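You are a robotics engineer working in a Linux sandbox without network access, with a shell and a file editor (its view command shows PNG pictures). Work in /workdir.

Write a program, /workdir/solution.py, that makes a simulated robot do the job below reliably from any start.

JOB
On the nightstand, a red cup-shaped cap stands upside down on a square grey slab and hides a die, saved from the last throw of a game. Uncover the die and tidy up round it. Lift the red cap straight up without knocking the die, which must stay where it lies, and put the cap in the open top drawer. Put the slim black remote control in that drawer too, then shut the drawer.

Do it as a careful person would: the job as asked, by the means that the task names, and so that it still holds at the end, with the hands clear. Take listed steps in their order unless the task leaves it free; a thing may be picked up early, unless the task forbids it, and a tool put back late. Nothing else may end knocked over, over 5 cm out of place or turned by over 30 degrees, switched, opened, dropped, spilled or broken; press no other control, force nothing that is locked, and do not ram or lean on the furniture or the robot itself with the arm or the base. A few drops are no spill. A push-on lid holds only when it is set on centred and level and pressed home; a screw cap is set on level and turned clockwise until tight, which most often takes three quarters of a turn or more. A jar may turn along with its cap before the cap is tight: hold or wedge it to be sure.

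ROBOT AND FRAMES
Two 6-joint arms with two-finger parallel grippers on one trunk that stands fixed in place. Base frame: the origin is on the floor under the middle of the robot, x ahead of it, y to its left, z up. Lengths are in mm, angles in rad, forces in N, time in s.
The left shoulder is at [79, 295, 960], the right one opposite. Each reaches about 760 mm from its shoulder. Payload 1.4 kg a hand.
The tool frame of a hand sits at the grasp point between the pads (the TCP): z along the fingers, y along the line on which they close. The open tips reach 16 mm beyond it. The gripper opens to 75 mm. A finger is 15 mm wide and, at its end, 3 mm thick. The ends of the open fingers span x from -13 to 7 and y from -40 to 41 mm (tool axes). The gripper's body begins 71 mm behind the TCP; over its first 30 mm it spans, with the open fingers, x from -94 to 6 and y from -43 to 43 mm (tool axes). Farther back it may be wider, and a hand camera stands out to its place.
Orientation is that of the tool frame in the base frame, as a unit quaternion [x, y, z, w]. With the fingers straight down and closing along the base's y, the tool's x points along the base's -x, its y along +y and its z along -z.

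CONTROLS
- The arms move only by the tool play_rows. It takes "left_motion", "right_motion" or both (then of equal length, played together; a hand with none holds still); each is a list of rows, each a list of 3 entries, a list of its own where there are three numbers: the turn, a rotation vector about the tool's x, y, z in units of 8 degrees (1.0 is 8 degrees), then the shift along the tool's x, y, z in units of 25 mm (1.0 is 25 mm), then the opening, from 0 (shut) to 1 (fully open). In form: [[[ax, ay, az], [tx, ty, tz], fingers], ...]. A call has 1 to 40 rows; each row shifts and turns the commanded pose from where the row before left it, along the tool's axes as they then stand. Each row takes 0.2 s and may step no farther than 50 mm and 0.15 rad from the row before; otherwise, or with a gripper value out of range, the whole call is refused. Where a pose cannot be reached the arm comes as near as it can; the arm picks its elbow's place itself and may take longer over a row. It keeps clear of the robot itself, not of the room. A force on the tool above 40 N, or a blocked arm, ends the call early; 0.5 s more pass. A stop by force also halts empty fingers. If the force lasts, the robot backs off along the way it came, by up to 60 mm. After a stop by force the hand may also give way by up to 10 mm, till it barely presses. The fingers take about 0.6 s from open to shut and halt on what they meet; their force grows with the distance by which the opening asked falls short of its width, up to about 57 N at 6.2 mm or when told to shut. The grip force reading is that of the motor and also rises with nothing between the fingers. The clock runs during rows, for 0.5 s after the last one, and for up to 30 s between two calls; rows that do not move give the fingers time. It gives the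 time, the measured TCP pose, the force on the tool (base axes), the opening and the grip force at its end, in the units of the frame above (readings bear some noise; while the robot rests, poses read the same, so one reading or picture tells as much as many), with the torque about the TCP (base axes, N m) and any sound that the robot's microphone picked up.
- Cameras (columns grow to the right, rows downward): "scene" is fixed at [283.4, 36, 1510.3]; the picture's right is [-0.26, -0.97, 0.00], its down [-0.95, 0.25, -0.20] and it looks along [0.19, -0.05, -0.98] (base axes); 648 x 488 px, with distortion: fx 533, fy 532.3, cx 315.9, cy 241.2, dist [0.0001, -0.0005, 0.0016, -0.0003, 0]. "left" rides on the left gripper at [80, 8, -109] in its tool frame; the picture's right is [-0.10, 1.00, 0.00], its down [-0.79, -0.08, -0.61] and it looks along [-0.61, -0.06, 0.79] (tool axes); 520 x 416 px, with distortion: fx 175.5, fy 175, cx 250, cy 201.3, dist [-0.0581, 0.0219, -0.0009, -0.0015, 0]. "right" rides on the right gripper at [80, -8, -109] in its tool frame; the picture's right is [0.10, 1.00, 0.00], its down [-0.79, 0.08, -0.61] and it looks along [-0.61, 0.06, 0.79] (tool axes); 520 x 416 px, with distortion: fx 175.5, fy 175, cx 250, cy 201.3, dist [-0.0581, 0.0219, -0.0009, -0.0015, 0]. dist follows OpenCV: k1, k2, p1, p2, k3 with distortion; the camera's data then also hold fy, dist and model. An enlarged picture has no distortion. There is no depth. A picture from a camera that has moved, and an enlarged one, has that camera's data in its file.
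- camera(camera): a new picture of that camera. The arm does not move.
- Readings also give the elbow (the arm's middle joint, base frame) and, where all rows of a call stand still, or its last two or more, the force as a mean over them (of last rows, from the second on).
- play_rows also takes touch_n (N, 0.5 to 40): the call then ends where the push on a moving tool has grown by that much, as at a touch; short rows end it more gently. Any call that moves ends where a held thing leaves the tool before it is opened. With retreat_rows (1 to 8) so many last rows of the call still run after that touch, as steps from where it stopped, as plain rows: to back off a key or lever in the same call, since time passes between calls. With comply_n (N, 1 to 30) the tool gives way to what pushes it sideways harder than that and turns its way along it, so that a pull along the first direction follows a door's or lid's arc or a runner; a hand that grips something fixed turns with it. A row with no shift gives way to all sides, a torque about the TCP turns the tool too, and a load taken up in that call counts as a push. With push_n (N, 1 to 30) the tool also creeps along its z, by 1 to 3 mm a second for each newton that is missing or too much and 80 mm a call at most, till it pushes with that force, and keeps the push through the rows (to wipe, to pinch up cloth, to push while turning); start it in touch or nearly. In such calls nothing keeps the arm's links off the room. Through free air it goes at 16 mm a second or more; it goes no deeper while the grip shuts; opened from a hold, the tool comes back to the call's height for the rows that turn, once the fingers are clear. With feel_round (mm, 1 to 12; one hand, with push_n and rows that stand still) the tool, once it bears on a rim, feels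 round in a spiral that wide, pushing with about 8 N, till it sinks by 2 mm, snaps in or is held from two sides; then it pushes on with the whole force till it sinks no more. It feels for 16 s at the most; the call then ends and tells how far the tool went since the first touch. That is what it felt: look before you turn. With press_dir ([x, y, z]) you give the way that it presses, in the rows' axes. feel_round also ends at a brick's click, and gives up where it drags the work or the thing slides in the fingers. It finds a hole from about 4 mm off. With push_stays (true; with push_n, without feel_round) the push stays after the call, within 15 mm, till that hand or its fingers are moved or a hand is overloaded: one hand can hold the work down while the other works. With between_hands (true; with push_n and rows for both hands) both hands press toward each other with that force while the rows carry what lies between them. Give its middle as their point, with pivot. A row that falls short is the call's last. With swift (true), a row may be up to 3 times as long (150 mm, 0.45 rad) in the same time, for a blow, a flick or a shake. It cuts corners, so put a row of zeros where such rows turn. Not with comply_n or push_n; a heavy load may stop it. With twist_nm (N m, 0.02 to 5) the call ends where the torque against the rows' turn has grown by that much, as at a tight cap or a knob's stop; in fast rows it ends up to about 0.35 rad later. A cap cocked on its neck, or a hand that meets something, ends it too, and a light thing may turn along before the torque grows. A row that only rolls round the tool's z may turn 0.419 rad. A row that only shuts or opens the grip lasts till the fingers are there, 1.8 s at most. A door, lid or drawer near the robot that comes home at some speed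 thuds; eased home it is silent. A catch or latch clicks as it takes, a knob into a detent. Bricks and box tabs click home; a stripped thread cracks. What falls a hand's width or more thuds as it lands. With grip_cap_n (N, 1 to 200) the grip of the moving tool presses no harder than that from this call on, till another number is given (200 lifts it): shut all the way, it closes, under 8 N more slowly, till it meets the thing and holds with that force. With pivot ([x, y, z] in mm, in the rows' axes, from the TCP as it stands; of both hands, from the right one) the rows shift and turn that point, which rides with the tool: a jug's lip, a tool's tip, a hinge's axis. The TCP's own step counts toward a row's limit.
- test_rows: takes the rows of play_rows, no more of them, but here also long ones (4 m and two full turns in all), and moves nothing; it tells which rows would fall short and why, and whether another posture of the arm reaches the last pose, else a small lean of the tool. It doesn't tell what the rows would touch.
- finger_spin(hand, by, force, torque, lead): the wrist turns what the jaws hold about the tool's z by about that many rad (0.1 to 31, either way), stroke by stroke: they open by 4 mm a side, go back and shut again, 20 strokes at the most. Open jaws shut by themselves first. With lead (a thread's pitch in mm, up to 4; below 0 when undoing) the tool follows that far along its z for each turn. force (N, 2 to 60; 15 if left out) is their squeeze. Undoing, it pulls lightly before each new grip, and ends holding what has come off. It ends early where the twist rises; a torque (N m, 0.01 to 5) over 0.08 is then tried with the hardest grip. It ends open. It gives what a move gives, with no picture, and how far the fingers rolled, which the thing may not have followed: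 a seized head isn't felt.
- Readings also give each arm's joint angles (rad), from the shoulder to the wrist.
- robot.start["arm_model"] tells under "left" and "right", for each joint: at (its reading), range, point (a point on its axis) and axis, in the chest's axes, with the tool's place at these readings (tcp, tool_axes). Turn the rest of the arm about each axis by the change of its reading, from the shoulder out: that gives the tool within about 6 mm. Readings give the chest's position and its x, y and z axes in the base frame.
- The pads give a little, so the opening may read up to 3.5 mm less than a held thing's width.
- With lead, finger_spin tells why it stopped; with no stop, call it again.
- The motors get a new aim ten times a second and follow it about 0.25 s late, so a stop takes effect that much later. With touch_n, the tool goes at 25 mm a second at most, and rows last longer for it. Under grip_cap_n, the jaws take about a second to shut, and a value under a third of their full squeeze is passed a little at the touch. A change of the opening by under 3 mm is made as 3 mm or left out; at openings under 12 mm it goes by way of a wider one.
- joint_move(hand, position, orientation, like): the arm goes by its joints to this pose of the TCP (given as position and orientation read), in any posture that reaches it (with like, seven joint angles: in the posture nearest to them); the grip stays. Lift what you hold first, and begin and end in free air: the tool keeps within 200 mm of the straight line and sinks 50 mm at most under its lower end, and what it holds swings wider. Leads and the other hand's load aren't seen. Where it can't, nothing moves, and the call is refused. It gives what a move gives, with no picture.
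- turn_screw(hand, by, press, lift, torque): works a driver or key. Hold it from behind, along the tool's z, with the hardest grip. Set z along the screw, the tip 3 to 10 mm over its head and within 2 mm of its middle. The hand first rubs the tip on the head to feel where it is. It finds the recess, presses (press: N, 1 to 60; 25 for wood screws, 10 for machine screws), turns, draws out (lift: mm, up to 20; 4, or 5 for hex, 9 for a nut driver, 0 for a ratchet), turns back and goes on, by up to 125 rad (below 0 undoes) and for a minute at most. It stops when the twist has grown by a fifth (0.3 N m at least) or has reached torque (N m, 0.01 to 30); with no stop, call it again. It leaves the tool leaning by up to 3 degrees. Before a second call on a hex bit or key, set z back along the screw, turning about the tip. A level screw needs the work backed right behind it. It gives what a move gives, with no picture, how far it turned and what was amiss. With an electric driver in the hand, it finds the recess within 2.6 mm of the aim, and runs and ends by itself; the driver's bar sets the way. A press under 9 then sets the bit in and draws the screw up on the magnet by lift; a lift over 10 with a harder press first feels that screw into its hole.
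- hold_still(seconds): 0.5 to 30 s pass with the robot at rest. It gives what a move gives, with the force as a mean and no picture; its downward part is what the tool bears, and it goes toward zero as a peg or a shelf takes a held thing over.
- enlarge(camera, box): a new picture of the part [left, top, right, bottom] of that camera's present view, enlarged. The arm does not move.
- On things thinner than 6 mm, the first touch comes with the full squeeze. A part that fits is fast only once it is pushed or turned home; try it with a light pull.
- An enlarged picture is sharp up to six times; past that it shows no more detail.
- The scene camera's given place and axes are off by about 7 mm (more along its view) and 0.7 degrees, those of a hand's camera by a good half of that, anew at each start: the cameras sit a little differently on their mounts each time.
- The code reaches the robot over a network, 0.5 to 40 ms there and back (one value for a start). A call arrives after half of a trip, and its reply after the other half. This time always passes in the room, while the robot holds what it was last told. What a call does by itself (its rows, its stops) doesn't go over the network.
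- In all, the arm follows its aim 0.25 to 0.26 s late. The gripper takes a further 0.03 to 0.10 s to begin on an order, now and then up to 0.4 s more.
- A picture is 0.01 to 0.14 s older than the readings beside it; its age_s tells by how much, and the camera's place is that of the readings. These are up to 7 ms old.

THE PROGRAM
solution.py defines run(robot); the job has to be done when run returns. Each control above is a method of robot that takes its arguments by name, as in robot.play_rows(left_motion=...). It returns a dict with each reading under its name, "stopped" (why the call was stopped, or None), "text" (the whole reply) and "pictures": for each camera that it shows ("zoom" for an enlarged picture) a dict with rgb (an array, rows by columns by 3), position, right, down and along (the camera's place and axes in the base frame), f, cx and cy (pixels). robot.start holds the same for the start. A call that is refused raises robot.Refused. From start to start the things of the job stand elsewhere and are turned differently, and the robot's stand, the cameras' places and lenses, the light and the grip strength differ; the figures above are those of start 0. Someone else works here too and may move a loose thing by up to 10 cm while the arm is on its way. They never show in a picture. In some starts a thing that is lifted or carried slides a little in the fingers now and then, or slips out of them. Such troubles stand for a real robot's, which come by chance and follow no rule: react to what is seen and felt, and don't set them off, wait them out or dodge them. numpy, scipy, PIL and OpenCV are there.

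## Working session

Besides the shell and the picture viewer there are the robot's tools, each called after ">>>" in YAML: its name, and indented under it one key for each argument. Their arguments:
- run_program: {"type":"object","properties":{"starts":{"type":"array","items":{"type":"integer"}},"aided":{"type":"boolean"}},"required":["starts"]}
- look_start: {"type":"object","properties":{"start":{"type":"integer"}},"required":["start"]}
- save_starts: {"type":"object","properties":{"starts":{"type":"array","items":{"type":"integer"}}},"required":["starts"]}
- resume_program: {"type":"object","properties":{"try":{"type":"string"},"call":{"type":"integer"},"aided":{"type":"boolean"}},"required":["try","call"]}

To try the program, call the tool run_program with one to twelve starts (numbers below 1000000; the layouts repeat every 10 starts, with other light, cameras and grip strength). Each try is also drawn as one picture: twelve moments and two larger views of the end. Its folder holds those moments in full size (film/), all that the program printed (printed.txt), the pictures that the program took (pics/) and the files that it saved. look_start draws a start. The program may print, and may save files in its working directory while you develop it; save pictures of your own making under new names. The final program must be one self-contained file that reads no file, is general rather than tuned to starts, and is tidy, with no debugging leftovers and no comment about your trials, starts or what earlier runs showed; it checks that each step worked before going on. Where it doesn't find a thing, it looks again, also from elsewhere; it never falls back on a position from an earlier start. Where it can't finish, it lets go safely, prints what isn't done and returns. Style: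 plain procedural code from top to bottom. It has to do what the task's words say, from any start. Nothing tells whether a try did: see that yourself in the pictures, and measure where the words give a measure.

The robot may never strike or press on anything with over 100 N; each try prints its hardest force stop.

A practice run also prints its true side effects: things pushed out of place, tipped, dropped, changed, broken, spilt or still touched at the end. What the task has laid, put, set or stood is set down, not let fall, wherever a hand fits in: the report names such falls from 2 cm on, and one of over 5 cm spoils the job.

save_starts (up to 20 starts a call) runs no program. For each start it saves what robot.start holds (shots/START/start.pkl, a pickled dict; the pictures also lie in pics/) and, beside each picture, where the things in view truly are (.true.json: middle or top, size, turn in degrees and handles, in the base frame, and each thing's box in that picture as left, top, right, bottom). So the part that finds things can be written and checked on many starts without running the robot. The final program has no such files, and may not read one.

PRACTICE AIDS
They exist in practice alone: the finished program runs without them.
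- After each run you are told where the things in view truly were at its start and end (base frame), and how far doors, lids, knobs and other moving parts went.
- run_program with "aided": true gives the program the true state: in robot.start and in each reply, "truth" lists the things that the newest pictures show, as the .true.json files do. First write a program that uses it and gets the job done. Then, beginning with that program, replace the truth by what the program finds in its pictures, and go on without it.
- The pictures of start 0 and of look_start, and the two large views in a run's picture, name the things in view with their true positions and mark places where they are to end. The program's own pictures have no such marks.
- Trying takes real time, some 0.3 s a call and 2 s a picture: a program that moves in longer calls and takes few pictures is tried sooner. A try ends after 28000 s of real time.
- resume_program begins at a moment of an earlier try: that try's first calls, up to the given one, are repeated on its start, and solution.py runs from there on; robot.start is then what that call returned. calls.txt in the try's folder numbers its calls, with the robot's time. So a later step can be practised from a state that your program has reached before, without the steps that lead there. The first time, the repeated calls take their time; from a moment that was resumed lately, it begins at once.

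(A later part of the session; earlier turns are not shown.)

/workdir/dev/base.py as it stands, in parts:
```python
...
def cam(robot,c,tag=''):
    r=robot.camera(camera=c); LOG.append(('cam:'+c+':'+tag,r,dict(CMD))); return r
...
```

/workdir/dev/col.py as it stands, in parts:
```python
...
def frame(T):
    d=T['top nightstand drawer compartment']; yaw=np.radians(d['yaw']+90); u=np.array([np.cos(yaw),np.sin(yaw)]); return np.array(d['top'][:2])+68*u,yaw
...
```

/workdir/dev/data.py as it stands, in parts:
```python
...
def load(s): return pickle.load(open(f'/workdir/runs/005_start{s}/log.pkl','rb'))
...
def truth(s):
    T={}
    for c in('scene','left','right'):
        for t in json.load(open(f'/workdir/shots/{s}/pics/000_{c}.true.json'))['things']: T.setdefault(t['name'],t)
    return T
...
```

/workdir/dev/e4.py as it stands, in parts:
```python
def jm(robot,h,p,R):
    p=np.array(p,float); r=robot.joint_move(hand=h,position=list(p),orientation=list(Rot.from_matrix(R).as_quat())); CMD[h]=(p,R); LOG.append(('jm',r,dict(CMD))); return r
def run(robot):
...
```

View /workdir/dev/a.png

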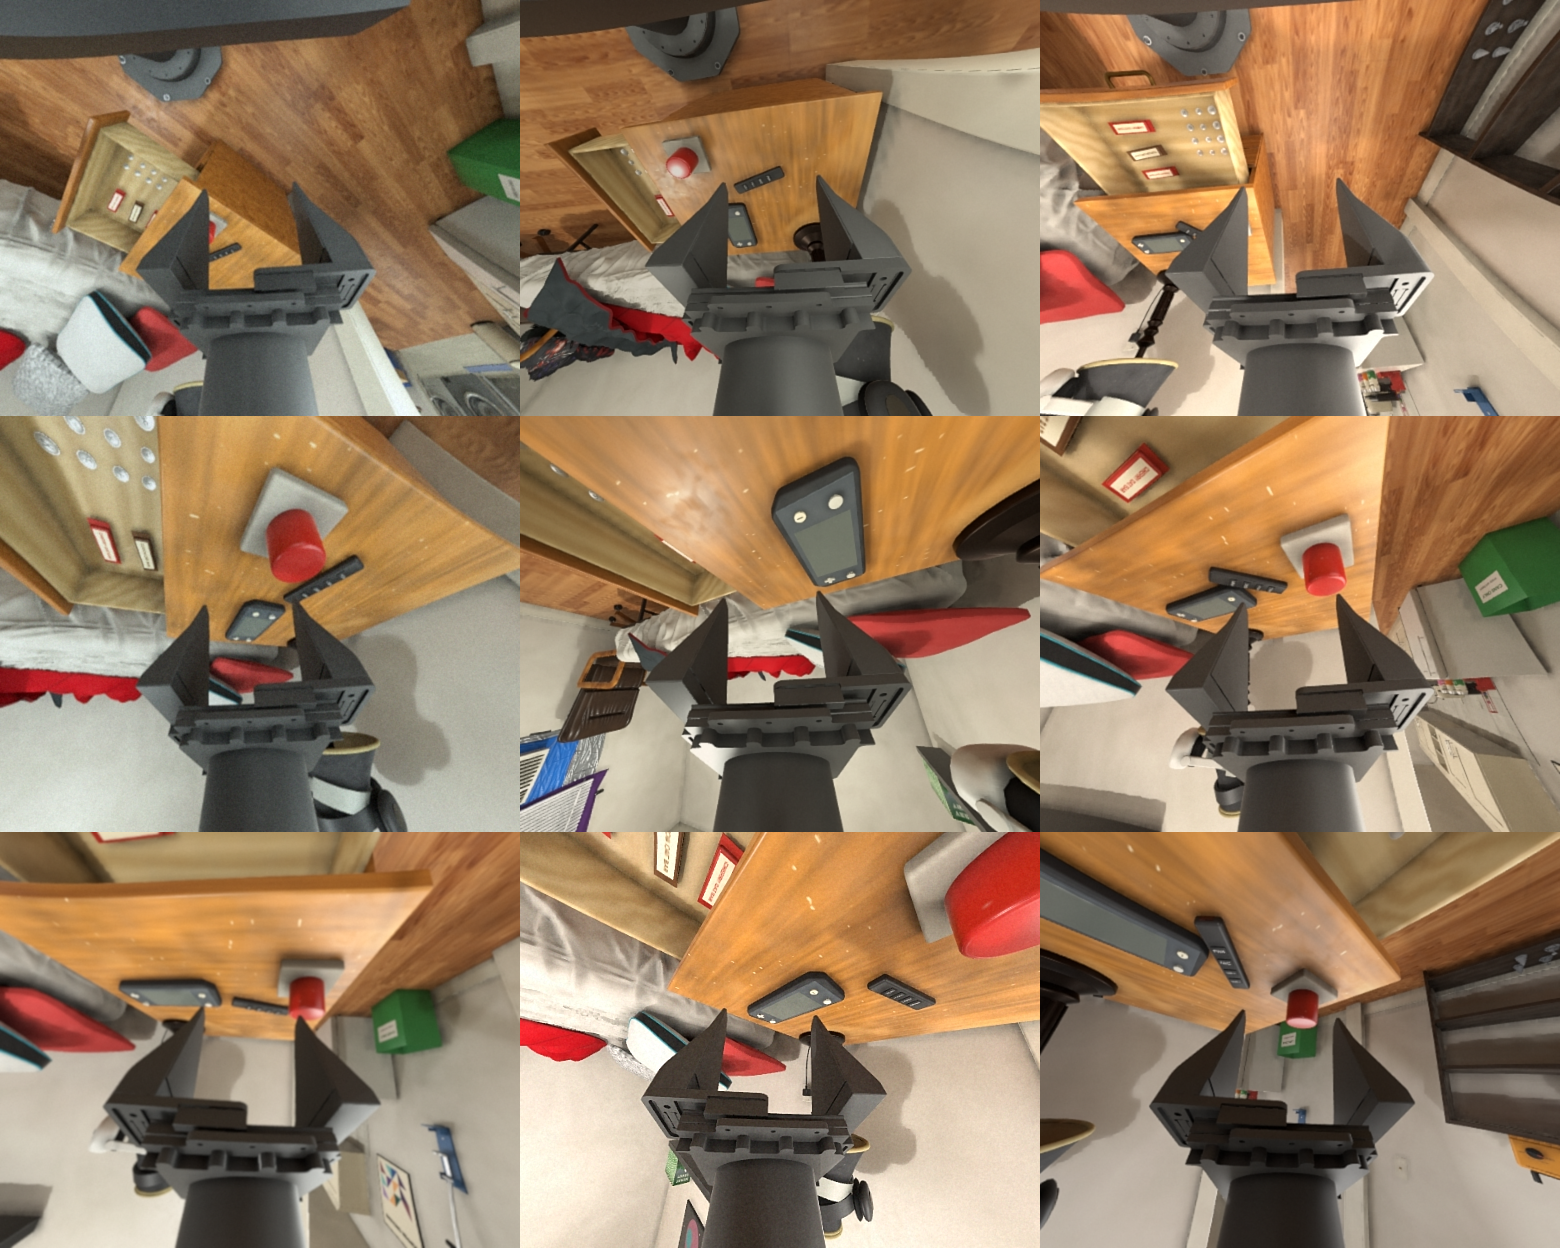

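```bash
cd /workdir/dev; cat > p1.py <<'E'
import itertools
from types import SimpleNamespace

import cv2
import numpy as np
from scipy.optimize import least_squares
from scipy.spatial.transform import Rotation

# Furniture, in mm. The nightstand's frame has its origin in the middle of the top's front
# edge, its first axis pointing into the nightstand and its second to the left.
TOP, TOP_UNDERSIDE, TOP_DEPTH, TOP_HALF = 600.0, 570.0, 520.0, 258.0
FLOOR, RIM, INNER_HALF, OUTER_HALF = 437.0, 545.0, 202.0, 214.0
PANEL_TOP, PANEL_HALF, PANEL_THICK, FRONT_THICK, SHUT_FACE = 565.0, 244.0, 18.0, 30.0, 22.0
SLAB_HEIGHT = 18.0
CAP_RADIUS, CAP_HEIGHT = 28.5, 52.0
REMOTE_LENGTH, REMOTE_WIDTH, REMOTE_HEIGHT = 140.0, 34.0, 14.0


# ---------------------------------------------------------------- geometry

def turn(axis, angle):
    """Rotation matrices about x, y or z (axis 0, 1 or 2), for one angle or many."""
    c, s = np.cos(angle), np.sin(angle)
    i, j = (axis + 1) % 3, (axis + 2) % 3
    R = np.zeros(np.shape(angle) + (3, 3))
    R[..., axis, axis] = 1
    R[..., i, i], R[..., i, j], R[..., j, i], R[..., j, j] = c, -s, s, c
    return R


def grid(*axes):
    return np.stack(np.meshgrid(*axes, indexing="ij"), -1).reshape(-1, len(axes)).astype(float)


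def outof(pose, points):
    """Points given in a level frame (x, y, z, yaw), in the base frame."""
    pose, points = np.asarray(pose), np.asarray(points)
    c, s = np.cos(pose[..., 3]), np.sin(pose[..., 3])
    return np.stack([pose[..., 0] + c * points[..., 0] - s * points[..., 1],
                     pose[..., 1] + s * points[..., 0] + c * points[..., 1],
                     pose[..., 2] + points[..., 2]], -1)


def into(pose, points):
    """Points of the base frame, in a level frame (x, y, z, yaw)."""
    return (np.asarray(points) - pose[:3]) @ turn(2, pose[3])


# ---------------------------------------------------------------- pictures

def make_view(picture):
    u, _, vt = np.linalg.svd(np.array([picture["right"], picture["down"], picture["along"]], float).T)
    return SimpleNamespace(rgb=picture["rgb"].astype(np.float32), place=np.array(picture["position"], float),
                           axes=u @ vt, focal=np.array([picture["f"], picture.get("fy", picture["f"])]),
                           centre=np.array([picture["cx"], picture["cy"]]), dist=picture.get("dist", [0] * 5))


def altered(view, **changes):
    return SimpleNamespace(**{**vars(view), **changes})


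def project(view, points):
    """Pixels of base-frame points; those not well in front of the camera fall outside the picture."""
    local = (points - view.place) @ view.axes
    xy = local[..., :2] / np.maximum(local[..., 2:], 1e-3)
    rr = (xy * xy).sum(-1, keepdims=True)
    pixels = view.centre + view.focal * xy * (1 + rr * (view.dist[0] + rr * view.dist[1]))
    return np.where(rr < 4, pixels, -10).astype(np.float32)


def sample(view, image, points):
    """The image at the pixels of points (rows by columns by 3); NaN outside the picture."""
    pixels = project(view, points)
    return cv2.remap(image, pixels, None, cv2.INTER_LINEAR, borderValue=(np.nan,) * 3)


def stitch(whole, tiles):
    """One picture of twice the resolution from enlarged tiles, at the exposure of the whole view."""
    height, width = whole.rgb.shape[:2]
    view = altered(whole, focal=np.full(2, 2 * whole.focal[0]), centre=2 * whole.centre, dist=[0] * 5)
    rays = np.dstack([(np.dstack(np.meshgrid(np.arange(2 * width), np.arange(2 * height))) - view.centre)
                      / view.focal, np.ones((2 * height, 2 * width))])
    points = view.place + rays @ view.axes.T
    plain = sample(whole, whole.rgb, points)
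    view.rgb = plain.copy()
    for tile in tiles:
        part = sample(tile, tile.rgb, points)
        seen = np.isfinite(part + plain).all(-1)
        view.rgb[seen] = part[seen] * plain[seen].mean(0) / part[seen].mean(0)
    return view


def hue_of(rgb):
    """About 0 for red or grey, 3.5 for the floor, 5 for the top and 6.5 for the drawer's inside."""
    r, g, b = cv2.split(cv2.GaussianBlur(rgb, (0, 0), 1.5))
    return 10 * np.clip((g - b) / np.maximum(r - b, 0.2 * r + 5), 0, 1)


def redness_of(rgb):
    r, g, b = cv2.split(rgb)
    return (r - 2 * g + b) / 50


def greyness_of(rgb):
    r, _, b = cv2.split(rgb)
    return (b - r) / 40


# ---------------------------------------------------------------- finding things by their outlines

def edge(start, end, low, high, count, sign=1):
    """Samples along an upright face: place, outward normal (to the right of its run), heights, sign."""
    run = np.subtract(end, start)
    normal = np.array([run[1], -run[0]]) / np.hypot(*run)
    return [[*(start + run * k), *normal, low, high, sign] for k in (np.arange(count) + 0.5) / count]


def box_outline(length, width, height, along, across):
    x, y = length / 2, width / 2
    return np.array(edge((-x, -y), (x, -y), 0, height, along) + edge((x, -y), (x, y), 0, height, across)
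                    + edge((x, y), (-x, y), 0, height, along) + edge((-x, y), (-x, -y), 0, height, across))


def round_outline(radius, height):
    return np.array([[radius * np.cos(a), radius * np.sin(a), np.cos(a), np.sin(a), 0, height, 1]
                     for a in np.arange(32) * np.pi / 16])


def contrast(view, feature, outline, poses, reach):
    """For each pose, the share of the outline across which the feature steps as it should."""
    scores = []
    for first in range(0, len(poses), 4000):
        part = poses[first:first + 4000, None]
        points = outof(part, outline[:, [0, 1, 4]])
        normals = outof(part * [0, 0, 0, 1], outline[:, [2, 3, 4]] * [1, 1, 0])
        hidden = ((view.place - points) * normals).sum(-1) < 0
        points[..., 2] += hidden * (outline[:, 5] - outline[:, 4])
        step = sample(view, feature, points - reach * normals) - sample(view, feature, points + reach * normals)
        scores.append(np.nan_to_num(np.tanh(step * outline[:, 6])).mean(1))
    return np.concatenate(scores)


def fit_outline(view, feature, outline, seeds, step, yaw_step):
    """The best pose near any of the seeds and its score, searched from coarse to fine."""
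    moves = grid([0, -1, 1], [0, -1, 1], [0], [0, -1, 1] if yaw_step else [0]) * [1, 1, 1, yaw_step / step]
    poses = seeds[np.argsort(-contrast(view, feature, outline, seeds, step + 2))[:40]]
    while step > 0.2:
        step *= 0.7
        tries = poses[:, None] + step * moves
        scores = contrast(view, feature, outline, tries.reshape(-1, 4), step + 2).reshape(len(poses), -1)
        poses = tries[np.arange(len(poses)), scores.argmax(1)]
    return poses[scores.max(1).argmax()], scores.max()


def find_nightstand(view):
    top = (TOP_UNDERSIDE, TOP)
    outline = np.array(
        edge((0, -TOP_HALF), (400, -TOP_HALF), *top, 12) + edge((400, TOP_HALF), (0, TOP_HALF), *top, 12)
        + edge((0, 180), (0, -180), *top, 20, sign=-1)
        + edge((-200, -OUTER_HALF), (-30, -OUTER_HALF), FLOOR, RIM, 8)
        + edge((-30, OUTER_HALF), (-200, OUTER_HALF), FLOOR, RIM, 8))
    seeds = grid(np.arange(200, 800, 20), np.arange(-450, 450, 20), [0], np.radians(np.arange(-135, 136, 5)))
    return fit_outline(view, hue_of(view.rgb), outline, seeds, 20, np.radians(5))
E
cat > t1.py <<'E'
import sys,time,pickle
from p1 import *
from col import frame,truth,load
def sview(s):
    if s==0 or s>10: return make_view(pickle.load(open(f'shots/{s}/start.pkl','rb'))['pictures']['scene'])
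    L=load(s); return stitch(make_view(L[0][1]['pictures']['scene']),[make_view(l[1]['pictures']['zoom']) for l in L if l[0].startswith('zoom:scene')])
if __name__=='__main__':
  for s in range(20):
    v=sview(s); T=truth(s); o,yaw=frame(T); t=time.time()
    st,sc=find_nightstand(v); t1=time.time()-t
    seeds=grid(np.arange(10,500,8),np.arange(-250,251,8),[TOP+18],[0]); seeds[:,:3]=outof(st,seeds[:,:3])
    c,cs=fit_outline(v,redness_of(v.rgb),round_outline(28.5,52),seeds,8,0)
    seeds=grid(np.arange(10,500,10),np.arange(-250,251,10),[TOP],np.radians(np.arange(0,180,10))); seeds[:,:3]=outof(st,seeds[:,:3])
    r,rs=fit_outline(v,greyness_of(v.rgb),box_outline(140,34,14,12,5),seeds,10,np.radians(10))
    tr=np.r_[o,0,yaw]; R=T['television remote']
    print(s,'stand',st[:2]-o,'%.1f'%np.degrees(st[3]-yaw),'%.2f'%sc,'| cap',(into(st,c[:3])-into(tr,T['lid']['centre']))[:2],'%.2f'%cs,'| rem',(into(st,r[:3])-into(tr,R['centre']))[:2],'%.1f'%((np.degrees(r[3]-st[3]+yaw)-R['yaw'])%180-90),'%.2f'%rs,'%.1fs %.1fs'%(t1,time.time()-t))
E
python3 t1.py
```

```text
0 stand [-19.73  -2.49] 0.1 0.38 | cap [28.3  -1.01] 0.77 | rem [29.83 -0.63] 0.1 0.75 0.9s 1.3s
1 stand [ 6.11 -9.09] -0.8 0.69 | cap [-5.18 -1.83] 0.74 | rem [-5.56 -0.27] 0.7 0.68 0.8s 1.1s
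2 stand [-5.3   4.48] -0.1 0.68 | cap [ 5.5  -1.45] 0.86 | rem [ 5.31 -0.52] 0.8 0.88 0.8s 1.1s
3 stand [ -4.46 -12.22] -0.5 0.64 | cap [-3.16  0.45] 0.81 | rem [-3.24  0.93] 0.1 0.82 0.8s 1.1s
4 stand [9.23 5.86] -0.7 0.63 | cap [-3.99  3.23] 0.84 | rem [-3.01  2.88] 0.9 0.80 0.8s 1.1s
5 stand [-10.28  -1.94] 0.5 0.39 | cap [11.27 -2.19] 0.80 | rem [12.4  -1.44] 0.0 0.90 0.8s 1.2s
6 stand [-13.31  -8.76] 0.2 0.66 | cap [ 1.34 -0.76] 0.91 | rem [ 1.29 -0.75] 0.4 0.83 0.8s 1.1s
7 stand [11.37  8.57] -0.3 0.53 | cap [-2.14 -2.  ] 0.81 | rem [-0.92 -1.55] 0.3 0.70 0.8s 1.1s
8 stand [-16.33 -12.72] -0.7 0.52 | cap [14.6  -1.41] 0.84 | rem [16.   -0.83] -0.0 0.89 0.8s 1.2s
9 stand [  10.84 -234.28] -180.5 0.46 | cap [ -85.16 -183.76] 0.15 | rem [-278.6    -6.57] -16.6 0.34 0.8s 1.2s
10 stand [15.04 22.55] 0.5 0.66 | cap [-1.9  -4.76] 0.84 | rem [-0.21 -5.72] 0.2 0.78 0.8s 1.1s
11 stand [-7.57 13.96] -0.3 0.27 | cap [-4.84 -0.57] 0.76 | rem [-4.78  1.85] -0.4 0.74 0.8s 1.1s
12 stand [15.7  10.91] -0.1 0.48 | cap [-3.13 -4.62] 0.67 | rem [-2.98 -4.02] -0.6 0.65 0.8s 1.1s
13 stand [-13.72  -8.34] 1.2 0.38 | cap [30.32 -3.31] 0.89 | rem [31.55 -6.46] -0.8 0.83 0.8s 1.2s
14 stand [-77.98 -20.94] -89.3 0.34 | cap [-108.99 -282.07] 0.22 | rem [-17.76  26.37] -77.1 0.41 0.8s 1.1s
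15 stand [  -8.36 -240.4 ] -180.5 0.36 | cap [ -89.19 -142.17] 0.11 | rem [-266.97 -336.41] 74.4 0.29 0.8s 1.2s
16 stand [-74.38 205.85] 46.0 0.32 | cap [-125.6  -233.68] 0.74 | rem [-188.26 -290.99] -45.4 0.75 0.8s 1.1s
17 stand [5.07 2.21] 0.2 0.50 | cap [-3.52 -1.23] 0.65 | rem [-4.9  -2.59] -0.4 0.55 0.8s 1.2s
18 stand [-240.77  345.89] -89.4 0.37 | cap [ -67.44 -378.1 ] 0.76 | rem [ -70.26 -142.36] 89.5 0.62 0.8s 1.2s
19 stand [-10.87   9.6 ] -3.5 0.28 | cap [-2.99 -4.28] 0.81 | rem [5.7  5.17] 3.9 0.77 0.8s 1.1s
```

```bash
cd /workdir/dev; cat > t2.py <<'E'
from t1 import *
ims=[]
for s in (0,5,8,9,13,15):
    v=sview(s); h=hue_of(v.rgb); ims.append(cv2.resize(cv2.applyColorMap(np.clip(h*25.5,0,255).astype(np.uint8),cv2.COLORMAP_TURBO),(640,480),interpolation=cv2.INTER_AREA))
cv2.imwrite('a.png',np.vstack([np.hstack(ims[:3]),np.hstack(ims[3:6])]))
E
python3 t2.py
```

```text
/workdir/dev/t2.py:4: RuntimeWarning: invalid value encountered in cast
  v=sview(s); h=hue_of(v.rgb); ims.append(cv2.resize(cv2.applyColorMap(np.clip(h*25.5,0,255).astype(np.uint8),cv2.COLORMAP_TURBO),(640,480),interpolation=cv2.INTER_AREA))
```

View /workdir/dev/a.png

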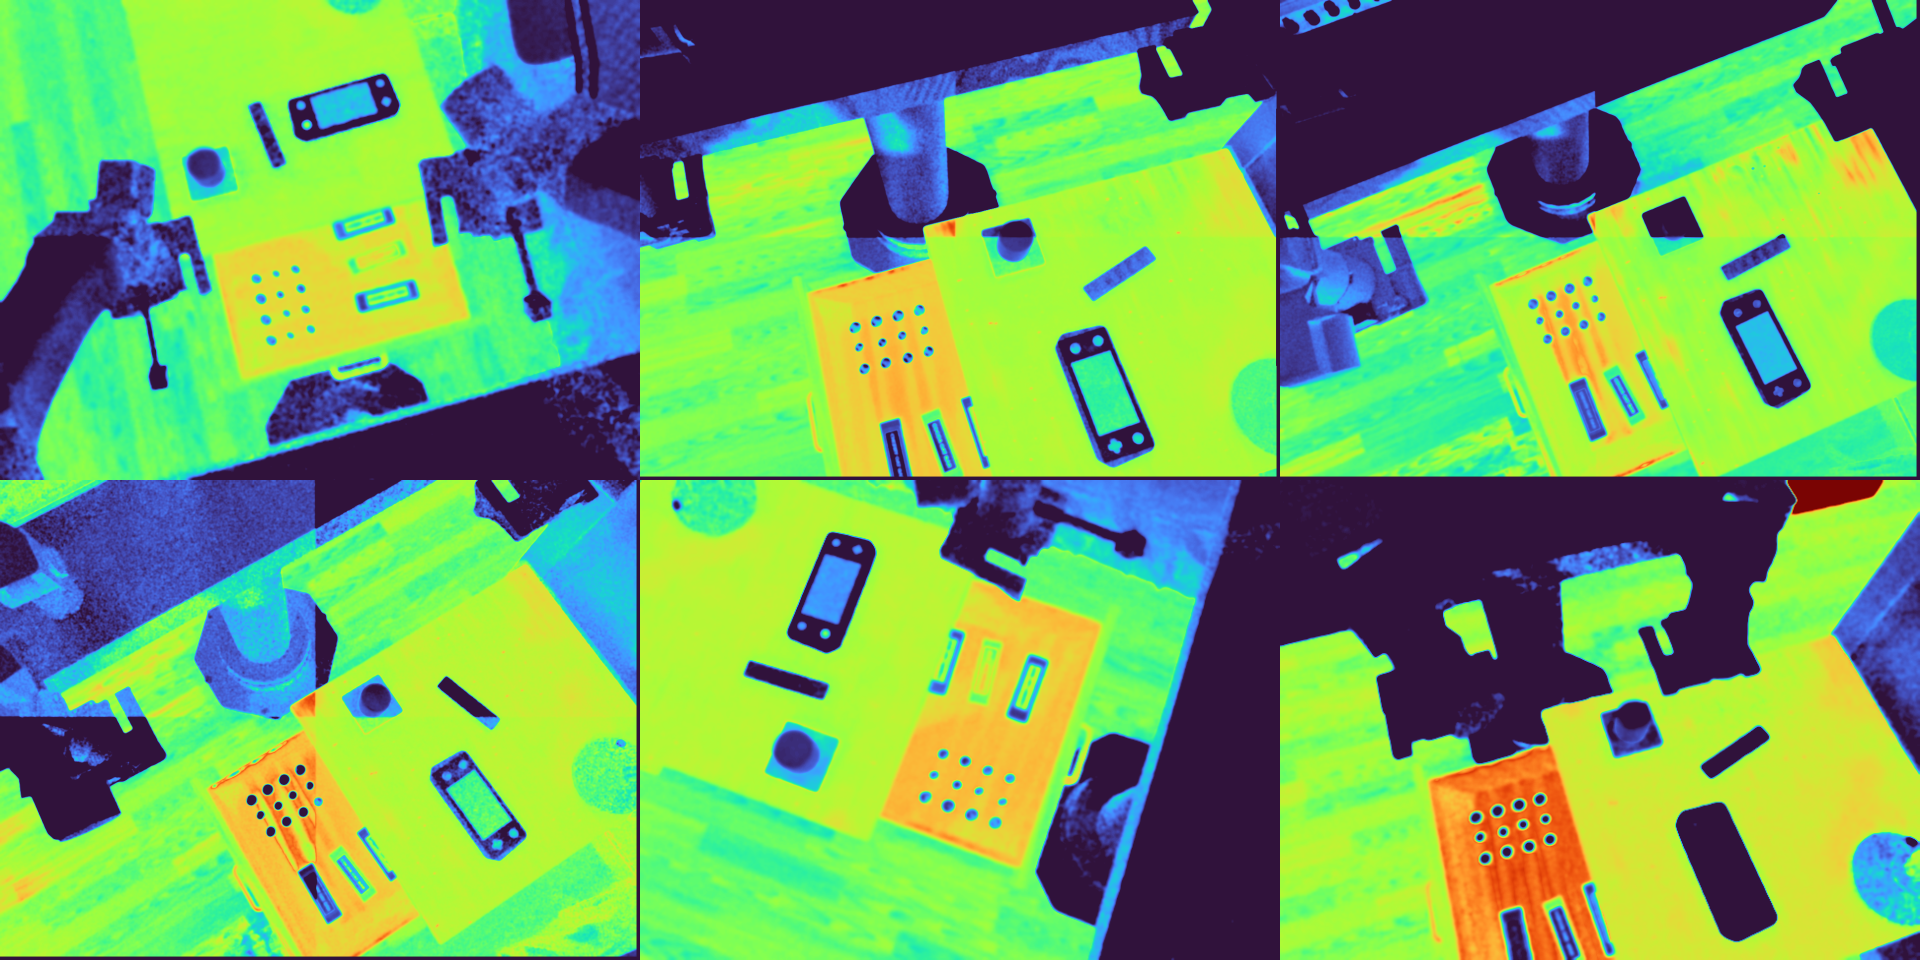

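>>> save_starts:
  starts: [20,21,22,23,24,25,26,27,28,29,30,31,32,33,34,35,36,37,38,39]

```text
shots/20: start.pkl, pics/000_scene.true.json, pics/000_right.true.json, pics/000_left.true.json
shots/21: start.pkl, pics/000_scene.true.json, pics/000_right.true.json, pics/000_left.true.json
shots/22: start.pkl, pics/000_scene.true.json, pics/000_right.true.json, pics/000_left.true.json
shots/23: start.pkl, pics/000_scene.true.json, pics/000_right.true.json, pics/000_left.true.json
shots/24: start.pkl, pics/000_scene.true.json, pics/000_right.true.json, pics/000_left.true.json
shots/25: start.pkl, pics/000_scene.true.json, pics/000_right.true.json, pics/000_left.true.json
shots/26: start.pkl, pics/000_scene.true.json, pics/000_right.true.json, pics/000_left.true.json
shots/27: start.pkl, pics/000_scene.true.json, pics/000_right.true.json, pics/000_left.true.json
shots/28: start.pkl, pics/000_scene.true.json, pics/000_right.true.json, pics/000_left.true.json
shots/29: start.pkl, pics/000_scene.true.json, pics/000_right.true.json, pics/000_left.true.json
shots/30: start.pkl, pics/000_scene.true.json, pics/000_right.true.json, pics/000_left.true.json
shots/31: start.pkl, pics/000_scene.true.json, pics/000_right.true.json, pics/000_left.true.json
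shots/32: start.pkl, pics/000_scene.true.json, pics/000_right.true.json, pics/000_left.true.json
shots/33: start.pkl, pics/000_scene.true.json, pics/000_right.true.json, pics/000_left.true.json
shots/34: start.pkl, pics/000_scene.true.json, pics/000_right.true.json, pics/000_left.true.json
shots/35: start.pkl, pics/000_scene.true.json, pics/000_right.true.json, pics/000_left.true.json
shots/36: start.pkl, pics/000_scene.true.json, pics/000_right.true.json, pics/000_left.true.json
shots/37: start.pkl, pics/000_scene.true.json, pics/000_right.true.json, pics/000_left.true.json
shots/38: start.pkl, pics/000_scene.true.json, pics/000_right.true.json, pics/000_left.true.json
shots/39: start.pkl, pics/000_scene.true.json, pics/000_right.true.json, pics/000_left.true.json
```

```bash
cd /workdir/dev; python3 - <<'E'
import re
s=open('p1.py').read()
s=s.replace("view.rgb[seen] = part[seen] * plain[seen].mean(0) / part[seen].mean(0)","view.rgb[seen] = part[seen] * np.median((plain[seen][:, 1] + 1) / (part[seen][:, 1] + 1))")
a=s.index("def hue_of"); b=s.index("def redness_of")
s=s[:a]+'''def paleness_of(rgb):
    """Highest for the drawer's inside, middling for the top and for grey things, lowest for the floor."""
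    r, g, b = cv2.split(cv2.GaussianBlur(rgb, (0, 0), 1.0) + 1)
    return 12 * (np.clip(g / r, 0.6, 0.95) - 0.7) * np.clip(((g - b) / r - 0.08) / 0.08, 0, 1)


'''+s[b:]
s=s.replace("hue_of(","paleness_of(")
open('p1.py','w').write(s)
E
sed -i 's/for s in range(20)/for s in range(40)/' t1.py; python3 t1.py | cut -c1-110
```

```text
0 stand [11.04 -2.34] 0.0 0.59 | cap [-2.69 -1.19] 0.77 | rem [-0.8  -0.62] 0.2 0.75 1.0s 1.3s
1 stand [ 7.87 -9.05] -0.7 0.77 | cap [-6.32 -0.75] 0.74 | rem [-7.05  0.15] 0.6 0.65 0.8s 1.2s
2 stand [0.51 5.48] -0.2 0.69 | cap [-0.43 -2.38] 0.85 | rem [-0.56 -1.24] 0.8 0.88 0.8s 1.2s
3 stand [ -2.9  -11.95] -0.3 0.76 | cap [-4.12 -0.34] 0.81 | rem [-4.69 -0.16] -0.2 0.81 0.8s 1.1s
4 stand [10.56  7.87] 0.3 0.69 | cap [-2.36 -1.15] 0.85 | rem [-2.91 -1.8 ] -0.1 0.82 0.8s 1.2s
5 stand [-11.42  10.95] 0.0 0.47 | cap [-3.01 -2.12] 0.81 | rem [-1.33 -0.12] 0.5 0.90 0.8s 1.2s
6 stand [-12.54  -8.08] 0.2 0.76 | cap [ 0.4 -0.9] 0.91 | rem [ 0.33 -0.78] 0.4 0.84 0.8s 1.1s
7 stand [12.1  7. ] -0.1 0.78 | cap [-2.25 -0.99] 0.83 | rem [-1.44 -0.55] 0.1 0.73 0.8s 1.1s
8 stand [-15.57   1.33] -1.2 0.49 | cap [-0.93  0.24] 0.82 | rem [1.53 1.76] 0.6 0.89 0.8s 1.1s
9 stand [ 9.2  -7.33] -0.5 0.52 | cap [-0.96  1.7 ] 0.89 | rem [0.66 2.14] 0.6 0.84 0.8s 1.1s
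10 stand [15.72 19.31] 0.8 0.67 | cap [-1.58 -2.33] 0.85 | rem [-1.28 -3.37] -0.4 0.80 0.8s 1.1s
11 stand [-6.12 14.24] -0.6 0.35 | cap [-6.96  0.7 ] 0.76 | rem [-6.29  3.58] -0.1 0.74 0.8s 1.1s
12 stand [16.25  9.91] -0.6 0.63 | cap [-5.3  -2.61] 0.67 | rem [-5.36 -1.91] -0.4 0.65 0.8s 1.1s
13 stand [14.9  -8.24] 1.2 0.44 | cap [ 1.59 -2.67] 0.89 | rem [ 2.79 -5.65] -0.7 0.83 0.8s 1.1s
14 stand [-7.76  5.37] -0.2 0.36 | cap [-2.34  0.08] 0.69 | rem [-1.55  0.68] 1.1 0.71 0.9s 1.3s
15 stand [  -4.85 -240.66] -179.0 0.37 | cap [ -88.52 -146.99] 0.11 | rem [-273.8  -340.62] 72.7 0.29 0.9s 1.3
16 stand [ 9.96 -1.82] 0.1 0.43 | cap [-1.06 -0.85] 0.74 | rem [ 0.26 -2.31] 0.4 0.75 0.9s 1.2s
17 stand [7.07 2.19] 0.1 0.69 | cap [-5.98 -0.89] 0.65 | rem [-6.75 -2.02] -0.1 0.55 0.8s 1.1s
18 stand [  20.25 -228.35] -180.0 0.38 | cap [ -69.89 -196.82] 0.10 | rem [-221.19  -46.44] 84.6 0.19 0.7s 1.0
19 stand [  -0.15 -209.35] -180.0 0.37 | cap [ -88.45 -184.74] 0.10 | rem [-266.84  -46.6 ] -17.6 0.25 0.7s 1.
20 stand [  9.72 -11.41] 0.9 0.51 | cap [-1.33  4.27] 0.87 | rem [-0.67  1.  ] -0.4 0.76 0.7s 1.0s
21 stand [9.62 5.21] -0.4 0.52 | cap [-5.06 -2.46] 0.77 | rem [-4.29 -0.6 ] 0.2 0.74 0.7s 1.0s
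22 stand [  4.25 -15.57] 0.2 0.46 | cap [ 1.3 10.2] 0.90 | rem [1.71 8.45] 0.4 0.84 0.7s 1.0s
23 stand [-13.21  -2.9 ] -0.2 0.51 | cap [-2.86 -1.42] 0.71 | rem [-3.86 -1.8 ] -0.7 0.62 0.7s 1.0s
24 stand [ 1.79 -0.08] 1.8 0.40 | cap [3.79 0.33] 0.91 | rem [ 1.68 -2.14] -0.7 0.86 0.7s 1.0s
25 stand [ 24.13 -12.79] -0.9 0.38 | cap [-2.65  0.36] 0.76 | rem [-2.77  1.35] 0.7 0.60 0.7s 1.0s
26 stand [25.25  5.8 ] -0.7 0.41 | cap [-3.77  2.95] 0.78 | rem [-0.09  3.16] 1.1 0.78 0.7s 1.0s
27 stand [17.59 -8.18] 1.0 0.71 | cap [-4.33 -1.43] 0.78 | rem [-3.8  -2.59] -0.9 0.64 0.7s 1.0s
28 stand [  -5.72 -244.06] -179.9 0.42 | cap [ -77.27 -151.51] 0.11 | rem [-251.11 -314.99] 86.0 0.41 0.7s 1.0
29 stand [  -7.19 -229.58] -180.6 0.35 | cap [ -88.57 -168.3 ] 0.10 | rem [-271.34 -351.42] -20.3 0.20 0.7s 1.
30 stand [11.64  9.17] -0.7 0.71 | cap [-5.97 -3.22] 0.69 | rem [-5.26 -1.57] 0.4 0.71 0.7s 1.0s
31 stand [ -7.75 -14.33] -1.0 0.50 | cap [-5.06 -1.86] 0.77 | rem [-6.27  0.38] 0.3 0.77 0.7s 1.0s
32 stand [-1.91 -0.57] 0.0 0.56 | cap [-7.5  -2.59] 0.58 | rem [-9.95 -1.13] 0.9 0.54 0.7s 1.0s
33 stand [ 0.91 -2.8 ] -0.3 0.71 | cap [-8.84 -1.91] 0.72 | rem [-10.58   0.  ] -0.1 0.66 0.7s 1.0s
34 stand [-1.89 -6.94] -0.7 0.58 | cap [-10.25  -2.12] 0.56 | rem [-12.82  -0.44] 0.7 0.56 0.7s 1.0s
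35 stand [-1.13 13.95] -0.9 0.37 | cap [-0.06  9.54] 0.80 | rem [ 4.5  10.32] 0.9 0.83 0.7s 1.0s
36 stand [ 2.24 10.76] -0.3 0.54 | cap [-0.01 -0.63] 0.41 | rem [ 0.98 -0.66] 0.8 0.77 0.7s 1.0s
37 stand [-226.55  -33.29] -1.1 0.36 | cap [234.86  40.51] 0.77 | rem [236.4   41.52] 0.3 0.76 0.7s 1.0s
38 stand [  7.29 -17.02] -0.4 0.40 | cap [-5.27  0.43] 0.72 | rem [-3.17  2.99] 0.4 0.73 0.7s 1.0s
39 stand [-2.39  4.54] -1.1 0.53 | cap [-3.89 -2.18] 0.78 | rem [-3.75 -1.24] 0.3 0.75 0.7s 1.0s
```

```bash
cd /workdir/dev; cat > t3.py <<'E'
from t1 import *
ims=[]
for s in (4,10,1,34):
    v=sview(s); st,sc=find_nightstand(v)
    seeds=grid(np.arange(10,500,8),np.arange(-250,251,8),[TOP+18],[0]); seeds[:,:3]=outof(st,seeds[:,:3])
    c,cs=fit_outline(v,redness_of(v.rgb),round_outline(28.5,52),seeds,8,0)
    k=5 if s<11 else 10
    ctr=project(v,outof(st,[60,190,610])); x0,y0=(ctr-600/k).astype(int); x0=max(x0,0)
    im=cv2.resize(np.nan_to_num(v.rgb[y0:y0+1200//k,x0:x0+1200//k,::-1]).clip(0,255).astype(np.uint8),None,fx=k*0.66,fy=k*0.66,interpolation=cv2.INTER_CUBIC)
    def dots(P,col):
        for p in project(v,P): cv2.circle(im,tuple(((p-[x0,y0]+.5)*k*.66-.5).round().astype(int)),1,col,-1)
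    o=round_outline(28.5,52)
    dots(outof(c,o[:,[0,1,4]]),(0,255,0)); dots(outof(c,o[:,[0,1,5]]),(255,255,0))
    for z,col in((600,(255,0,0)),(570,(255,0,255))): dots(outof(st,grid([0],np.arange(-258,259,6),[z])),col)
    dots(outof(st,grid(np.arange(0,400,6),[258],[600])),(255,0,0)); dots(outof(st,grid(np.arange(-200,0,6),[214],[545])),(0,0,255))
    ims.append(cv2.resize(im,(790,790)))
cv2.imwrite('a.png',np.vstack([np.hstack(ims[:2]),np.hstack(ims[2:])]))
E
python3 t3.py
```

```text
(no output)
```

View /workdir/dev/a.png

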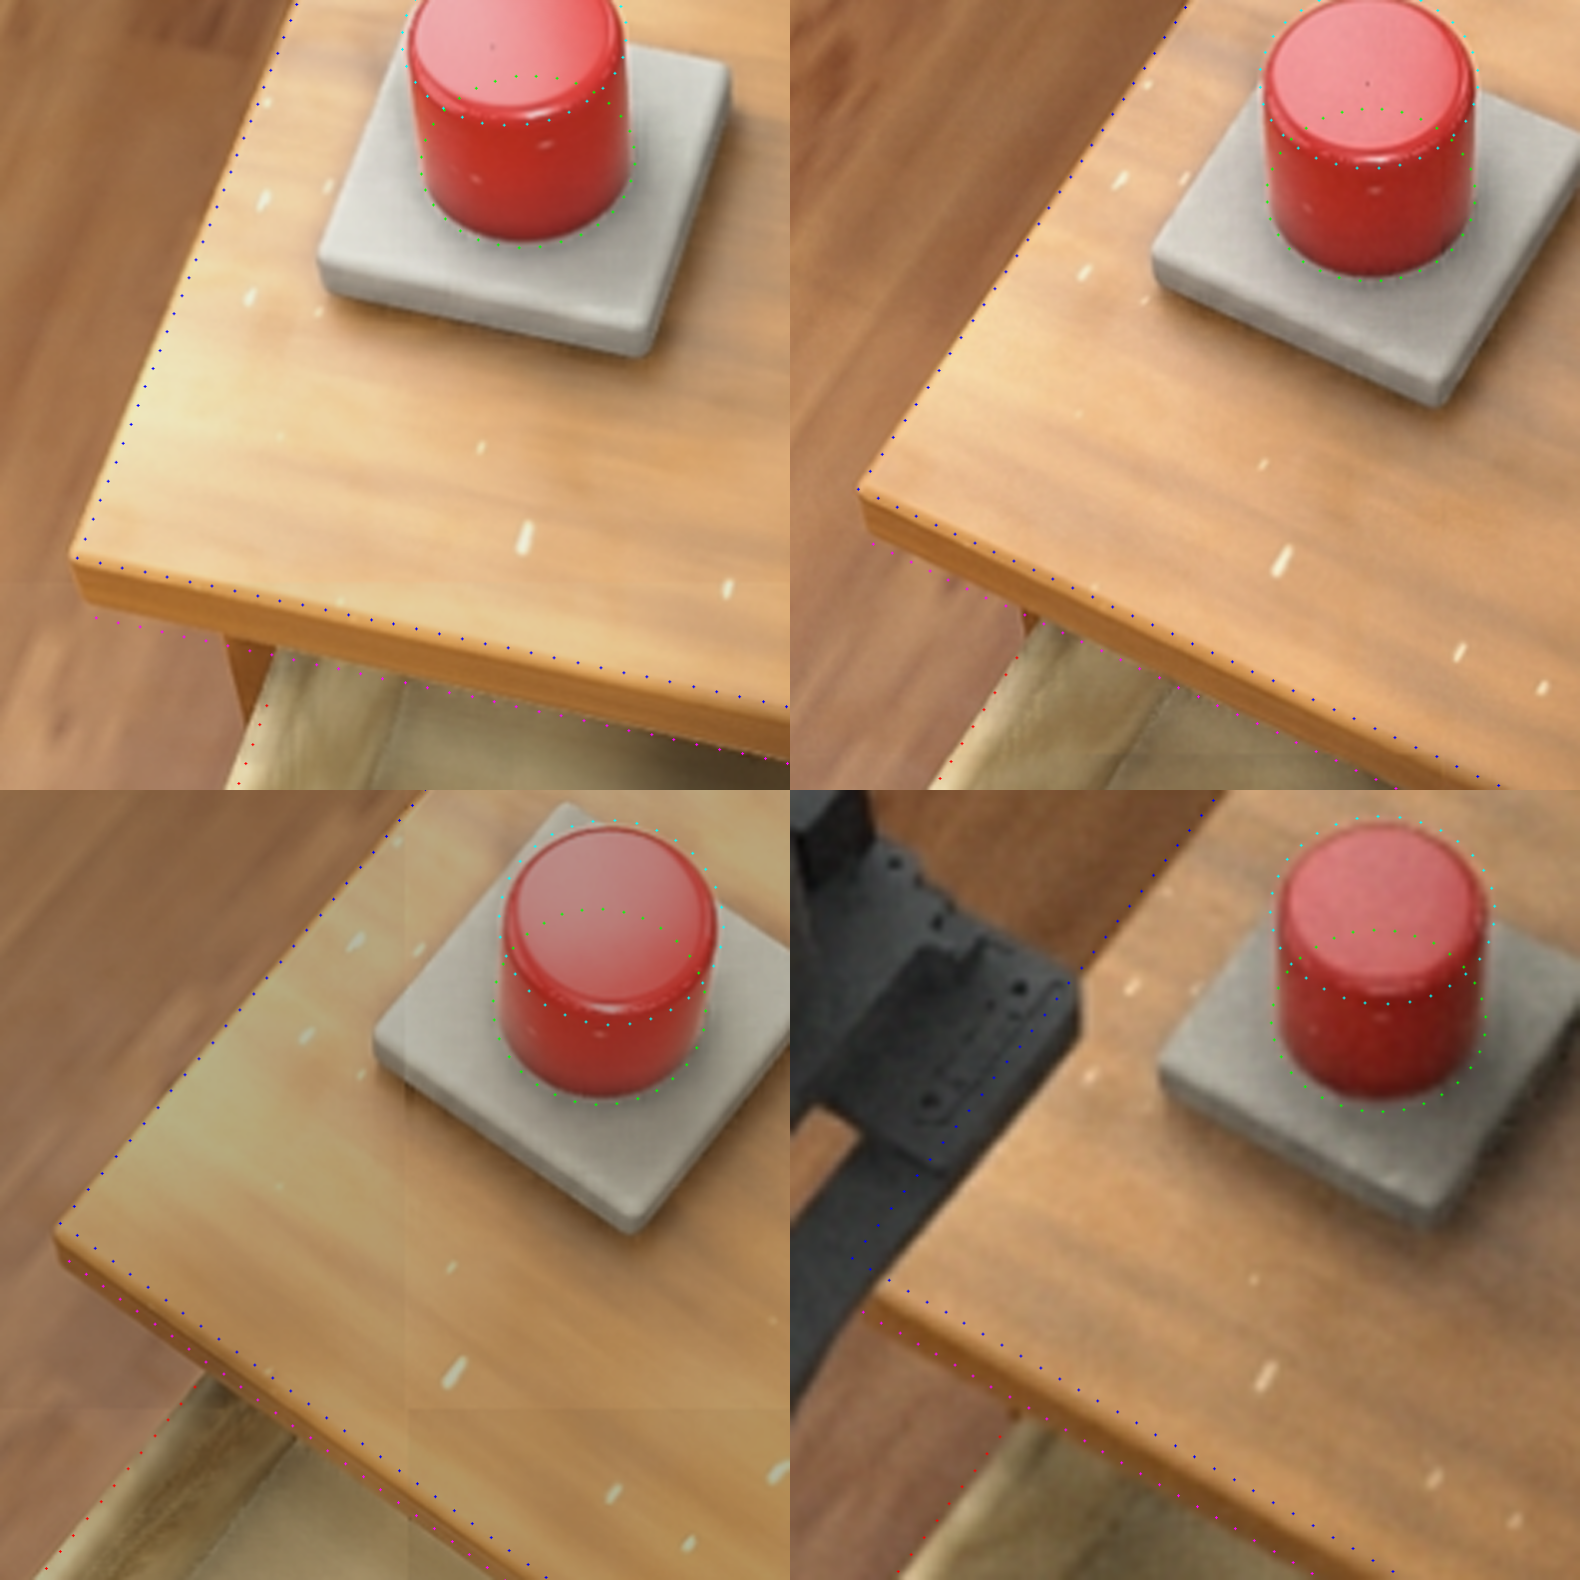

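```bash
cd /workdir/dev; python3 - <<'E'
s=open('p1.py').read()
a=s.index("def stitch"); b=s.index("def paleness_of")
open('stitch.py','w').write("from p1 import *\n"+s[a:b])
s=s[:a]+s[b:]
s=s.replace("600.0, 570.0, 520.0, 258.0","600.0, 578.0, 520.0, 259.0")
a=s.index("    seeds = grid(np.arange(200, 800, 20)")
s=s[:a]+'''    seeds = grid(np.arange(200, 800, 20), np.arange(-450, 450, 20), [0], np.radians(np.arange(-135, 136, 5)))
    paleness = paleness_of(view.rgb)
    r, g, b = cv2.split(cv2.GaussianBlur(view.rgb, (0, 0), 1.0))
    orange = np.clip(((g - b) / np.maximum(r - b, 0.3 * r + 5) - 0.42) / 0.08, 0, 1) * (paleness < 1.5)
    fill = sum(share(view, colour, seeds, points) for colour, points in (
        (np.clip(paleness - 1, 0, 1), grid([-170, -110, -50], np.linspace(-170, 170, 6), [RIM])),
        (orange, grid([30, 120, 210, 300], np.linspace(-220, 220, 5), [TOP]))))
    return fit_outline(view, paleness, outline, seeds[fill > fill.max() - 0.25], 20, np.radians(5))


def share(view, image, poses, points):
    """For each pose, the image's mean over points that ride with it."""
    return np.concatenate([np.nan_to_num(sample(view, image, outof(poses[first:first + 4000, None], points))).mean(1)
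                           for first in range(0, len(poses), 4000)])
'''
open('p1.py','w').write(s)
E
cat > t1.py <<'E'
import sys,time,pickle
from p1 import *
from stitch import stitch
from col import frame,truth,load
def sview(s,half=False):
    if s==0 or s>10: return make_view(pickle.load(open(f'shots/{s}/start.pkl','rb'))['pictures']['scene'])
    L=load(s); v=stitch(make_view(L[0][1]['pictures']['scene']),[make_view(l[1]['pictures']['zoom']) for l in L if l[0].startswith('zoom:scene')])
    if half: v=altered(v,rgb=cv2.GaussianBlur(v.rgb,(0,0),1.2)[::2,::2].copy(),focal=v.focal/2,centre=v.centre/2)
    return v
if __name__=='__main__':
  for s in range(40):
    v=sview(s,True); T=truth(s); o,yaw=frame(T); t=time.time()
    st,sc=find_nightstand(v); t1=time.time()-t
    seeds=grid(np.arange(10,500,8),np.arange(-250,251,8),[TOP+18],[0]); seeds[:,:3]=outof(st,seeds[:,:3])
    c,cs=fit_outline(v,redness_of(v.rgb),round_outline(28,50),seeds,8,0)
    seeds=grid(np.arange(10,500,10),np.arange(-250,251,10),[TOP],np.radians(np.arange(0,180,10))); seeds[:,:3]=outof(st,seeds[:,:3])
    r,rs=fit_outline(v,greyness_of(v.rgb),box_outline(139,33,13,12,5),seeds,10,np.radians(10))
    tr=np.r_[o,0,yaw]; R=T['television remote']; cam=into(tr,v.place)
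    print(s,'tan %.2f'%(-cam[0]/(cam[2]-600)),'yaw %.1f'%np.degrees(st[3]-yaw),'%.2f'%sc,'| cap',(into(st,c[:3])-into(tr,T['lid']['centre']))[:2].round(),'%.2f'%cs,'| rem',(into(st,r[:3])-into(tr,R['centre']))[:2].round(),'%.2f'%rs)
E
python3 t1.py | paste - -
```

```text
0 tan 0.21 yaw 0.0 0.59 | cap [-0. -1.] 0.83 | rem [ 1. -1.] 0.78	1 tan 0.24 yaw -0.7 0.67 | cap [-3. -1.] 0.78 | rem [-4.  0.] 0.74
2 tan -0.00 yaw -0.4 0.56 | cap [ 3. -2.] 0.84 | rem [ 3. -1.] 0.85	3 tan 0.14 yaw -0.3 0.62 | cap [-2.  0.] 0.81 | rem [-2.  0.] 0.80
4 tan 0.53 yaw -0.6 0.64 | cap [1. 3.] 0.88 | rem [1. 2.] 0.82	5 tan 0.04 yaw 0.1 0.44 | cap [-2. -2.] 0.88 | rem [-0. -1.] 0.90
6 tan -0.04 yaw 0.1 0.59 | cap [ 1. -1.] 0.89 | rem [ 1. -1.] 0.79	7 tan 0.18 yaw -0.2 0.68 | cap [-1. -1.] 0.87 | rem [-0. -1.] 0.76
8 tan 0.07 yaw -1.3 0.41 | cap [ 1. -1.] 0.84 | rem [3. 1.] 0.87	9 tan 0.08 yaw -0.5 0.46 | cap [-0.  1.] 0.88 | rem [2. 2.] 0.85
10 tan 0.43 yaw 0.7 0.63 | cap [ 3. -1.] 0.86 | rem [ 4. -2.] 0.79	11 tan 0.26 yaw -0.7 0.37 | cap [-4.  1.] 0.83 | rem [-4.  4.] 0.80
12 tan 0.42 yaw -0.6 0.64 | cap [-1. -2.] 0.75 | rem [ 0. -1.] 0.68	13 tan 0.13 yaw 0.7 0.41 | cap [ 1. -2.] 0.90 | rem [ 4. -4.] 0.85
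14 tan 0.20 yaw -0.2 0.39 | cap [-0. -0.] 0.74 | rem [0. 0.] 0.73	15 tan 0.06 yaw -0.5 0.35 | cap [-1. -1.] 0.83 | rem [1. 2.] 0.76
16 tan 0.18 yaw -0.4 0.42 | cap [-1.  2.] 0.79 | rem [1. 1.] 0.79	17 tan 0.41 yaw -0.1 0.68 | cap [-2.  0.] 0.73 | rem [-2. -0.] 0.60
18 tan 0.24 yaw -0.1 0.32 | cap [ 4. 12.] 0.79 | rem [ 9. 10.] 0.62	19 tan 0.03 yaw 0.5 0.35 | cap [ 2. -4.] 0.85 | rem [ 4. -7.] 0.81
20 tan 0.40 yaw 1.0 0.50 | cap [3. 4.] 0.91 | rem [3. 0.] 0.81	21 tan 0.16 yaw -0.4 0.50 | cap [-3. -2.] 0.84 | rem [-3. -0.] 0.81
22 tan 0.13 yaw 0.4 0.46 | cap [ 3. 10.] 0.91 | rem [4. 8.] 0.85	23 tan 0.30 yaw -0.7 0.53 | cap [-1.  1.] 0.76 | rem [-1.  1.] 0.65
24 tan 0.01 yaw 1.7 0.42 | cap [4. 1.] 0.93 | rem [ 2. -2.] 0.88	25 tan 0.07 yaw -0.5 0.39 | cap [-0. -1.] 0.80 | rem [-1. -1.] 0.63
26 tan 0.22 yaw -0.5 0.41 | cap [-2.  2.] 0.83 | rem [2. 2.] 0.81	27 tan 0.55 yaw 0.8 0.70 | cap [ 0. -0.] 0.85 | rem [ 1. -1.] 0.70
28 tan 0.02 yaw -180.1 0.42 | cap [ -77. -151.] 0.11 | rem [-249. -313.] 0.41	29 tan 0.06 yaw 0.3 0.36 | cap [-0. -5.] 0.82 | rem [-0. -7.] 0.72
30 tan 0.40 yaw -0.7 0.69 | cap [-2. -3.] 0.79 | rem [-2. -1.] 0.75	31 tan 0.37 yaw -1.1 0.49 | cap [-2. -2.] 0.82 | rem [-3.  0.] 0.82
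32 tan 0.44 yaw -0.1 0.54 | cap [-3. -1.] 0.69 | rem [-5.  0.] 0.57	33 tan 0.46 yaw -0.5 0.71 | cap [-5. -0.] 0.82 | rem [-5.  2.] 0.69
34 tan 0.40 yaw -0.9 0.57 | cap [-7. -1.] 0.67 | rem [-8.  1.] 0.58	35 tan 0.20 yaw -0.9 0.36 | cap [2. 9.] 0.82 | rem [ 6. 10.] 0.83
36 tan -0.02 yaw -0.3 0.54 | cap [ 1. -1.] 0.42 | rem [ 1. -1.] 0.79	37 tan 0.05 yaw -1.1 0.35 | cap [-2. -0.] 0.84 | rem [-1.  0.] 0.80
38 tan 0.26 yaw -0.4 0.42 | cap [-3. -0.] 0.78 | rem [-1.  2.] 0.78	39 tan 0.09 yaw -1.1 0.54 | cap [-3. -1.] 0.83 | rem [-3. -1.] 0.80
```

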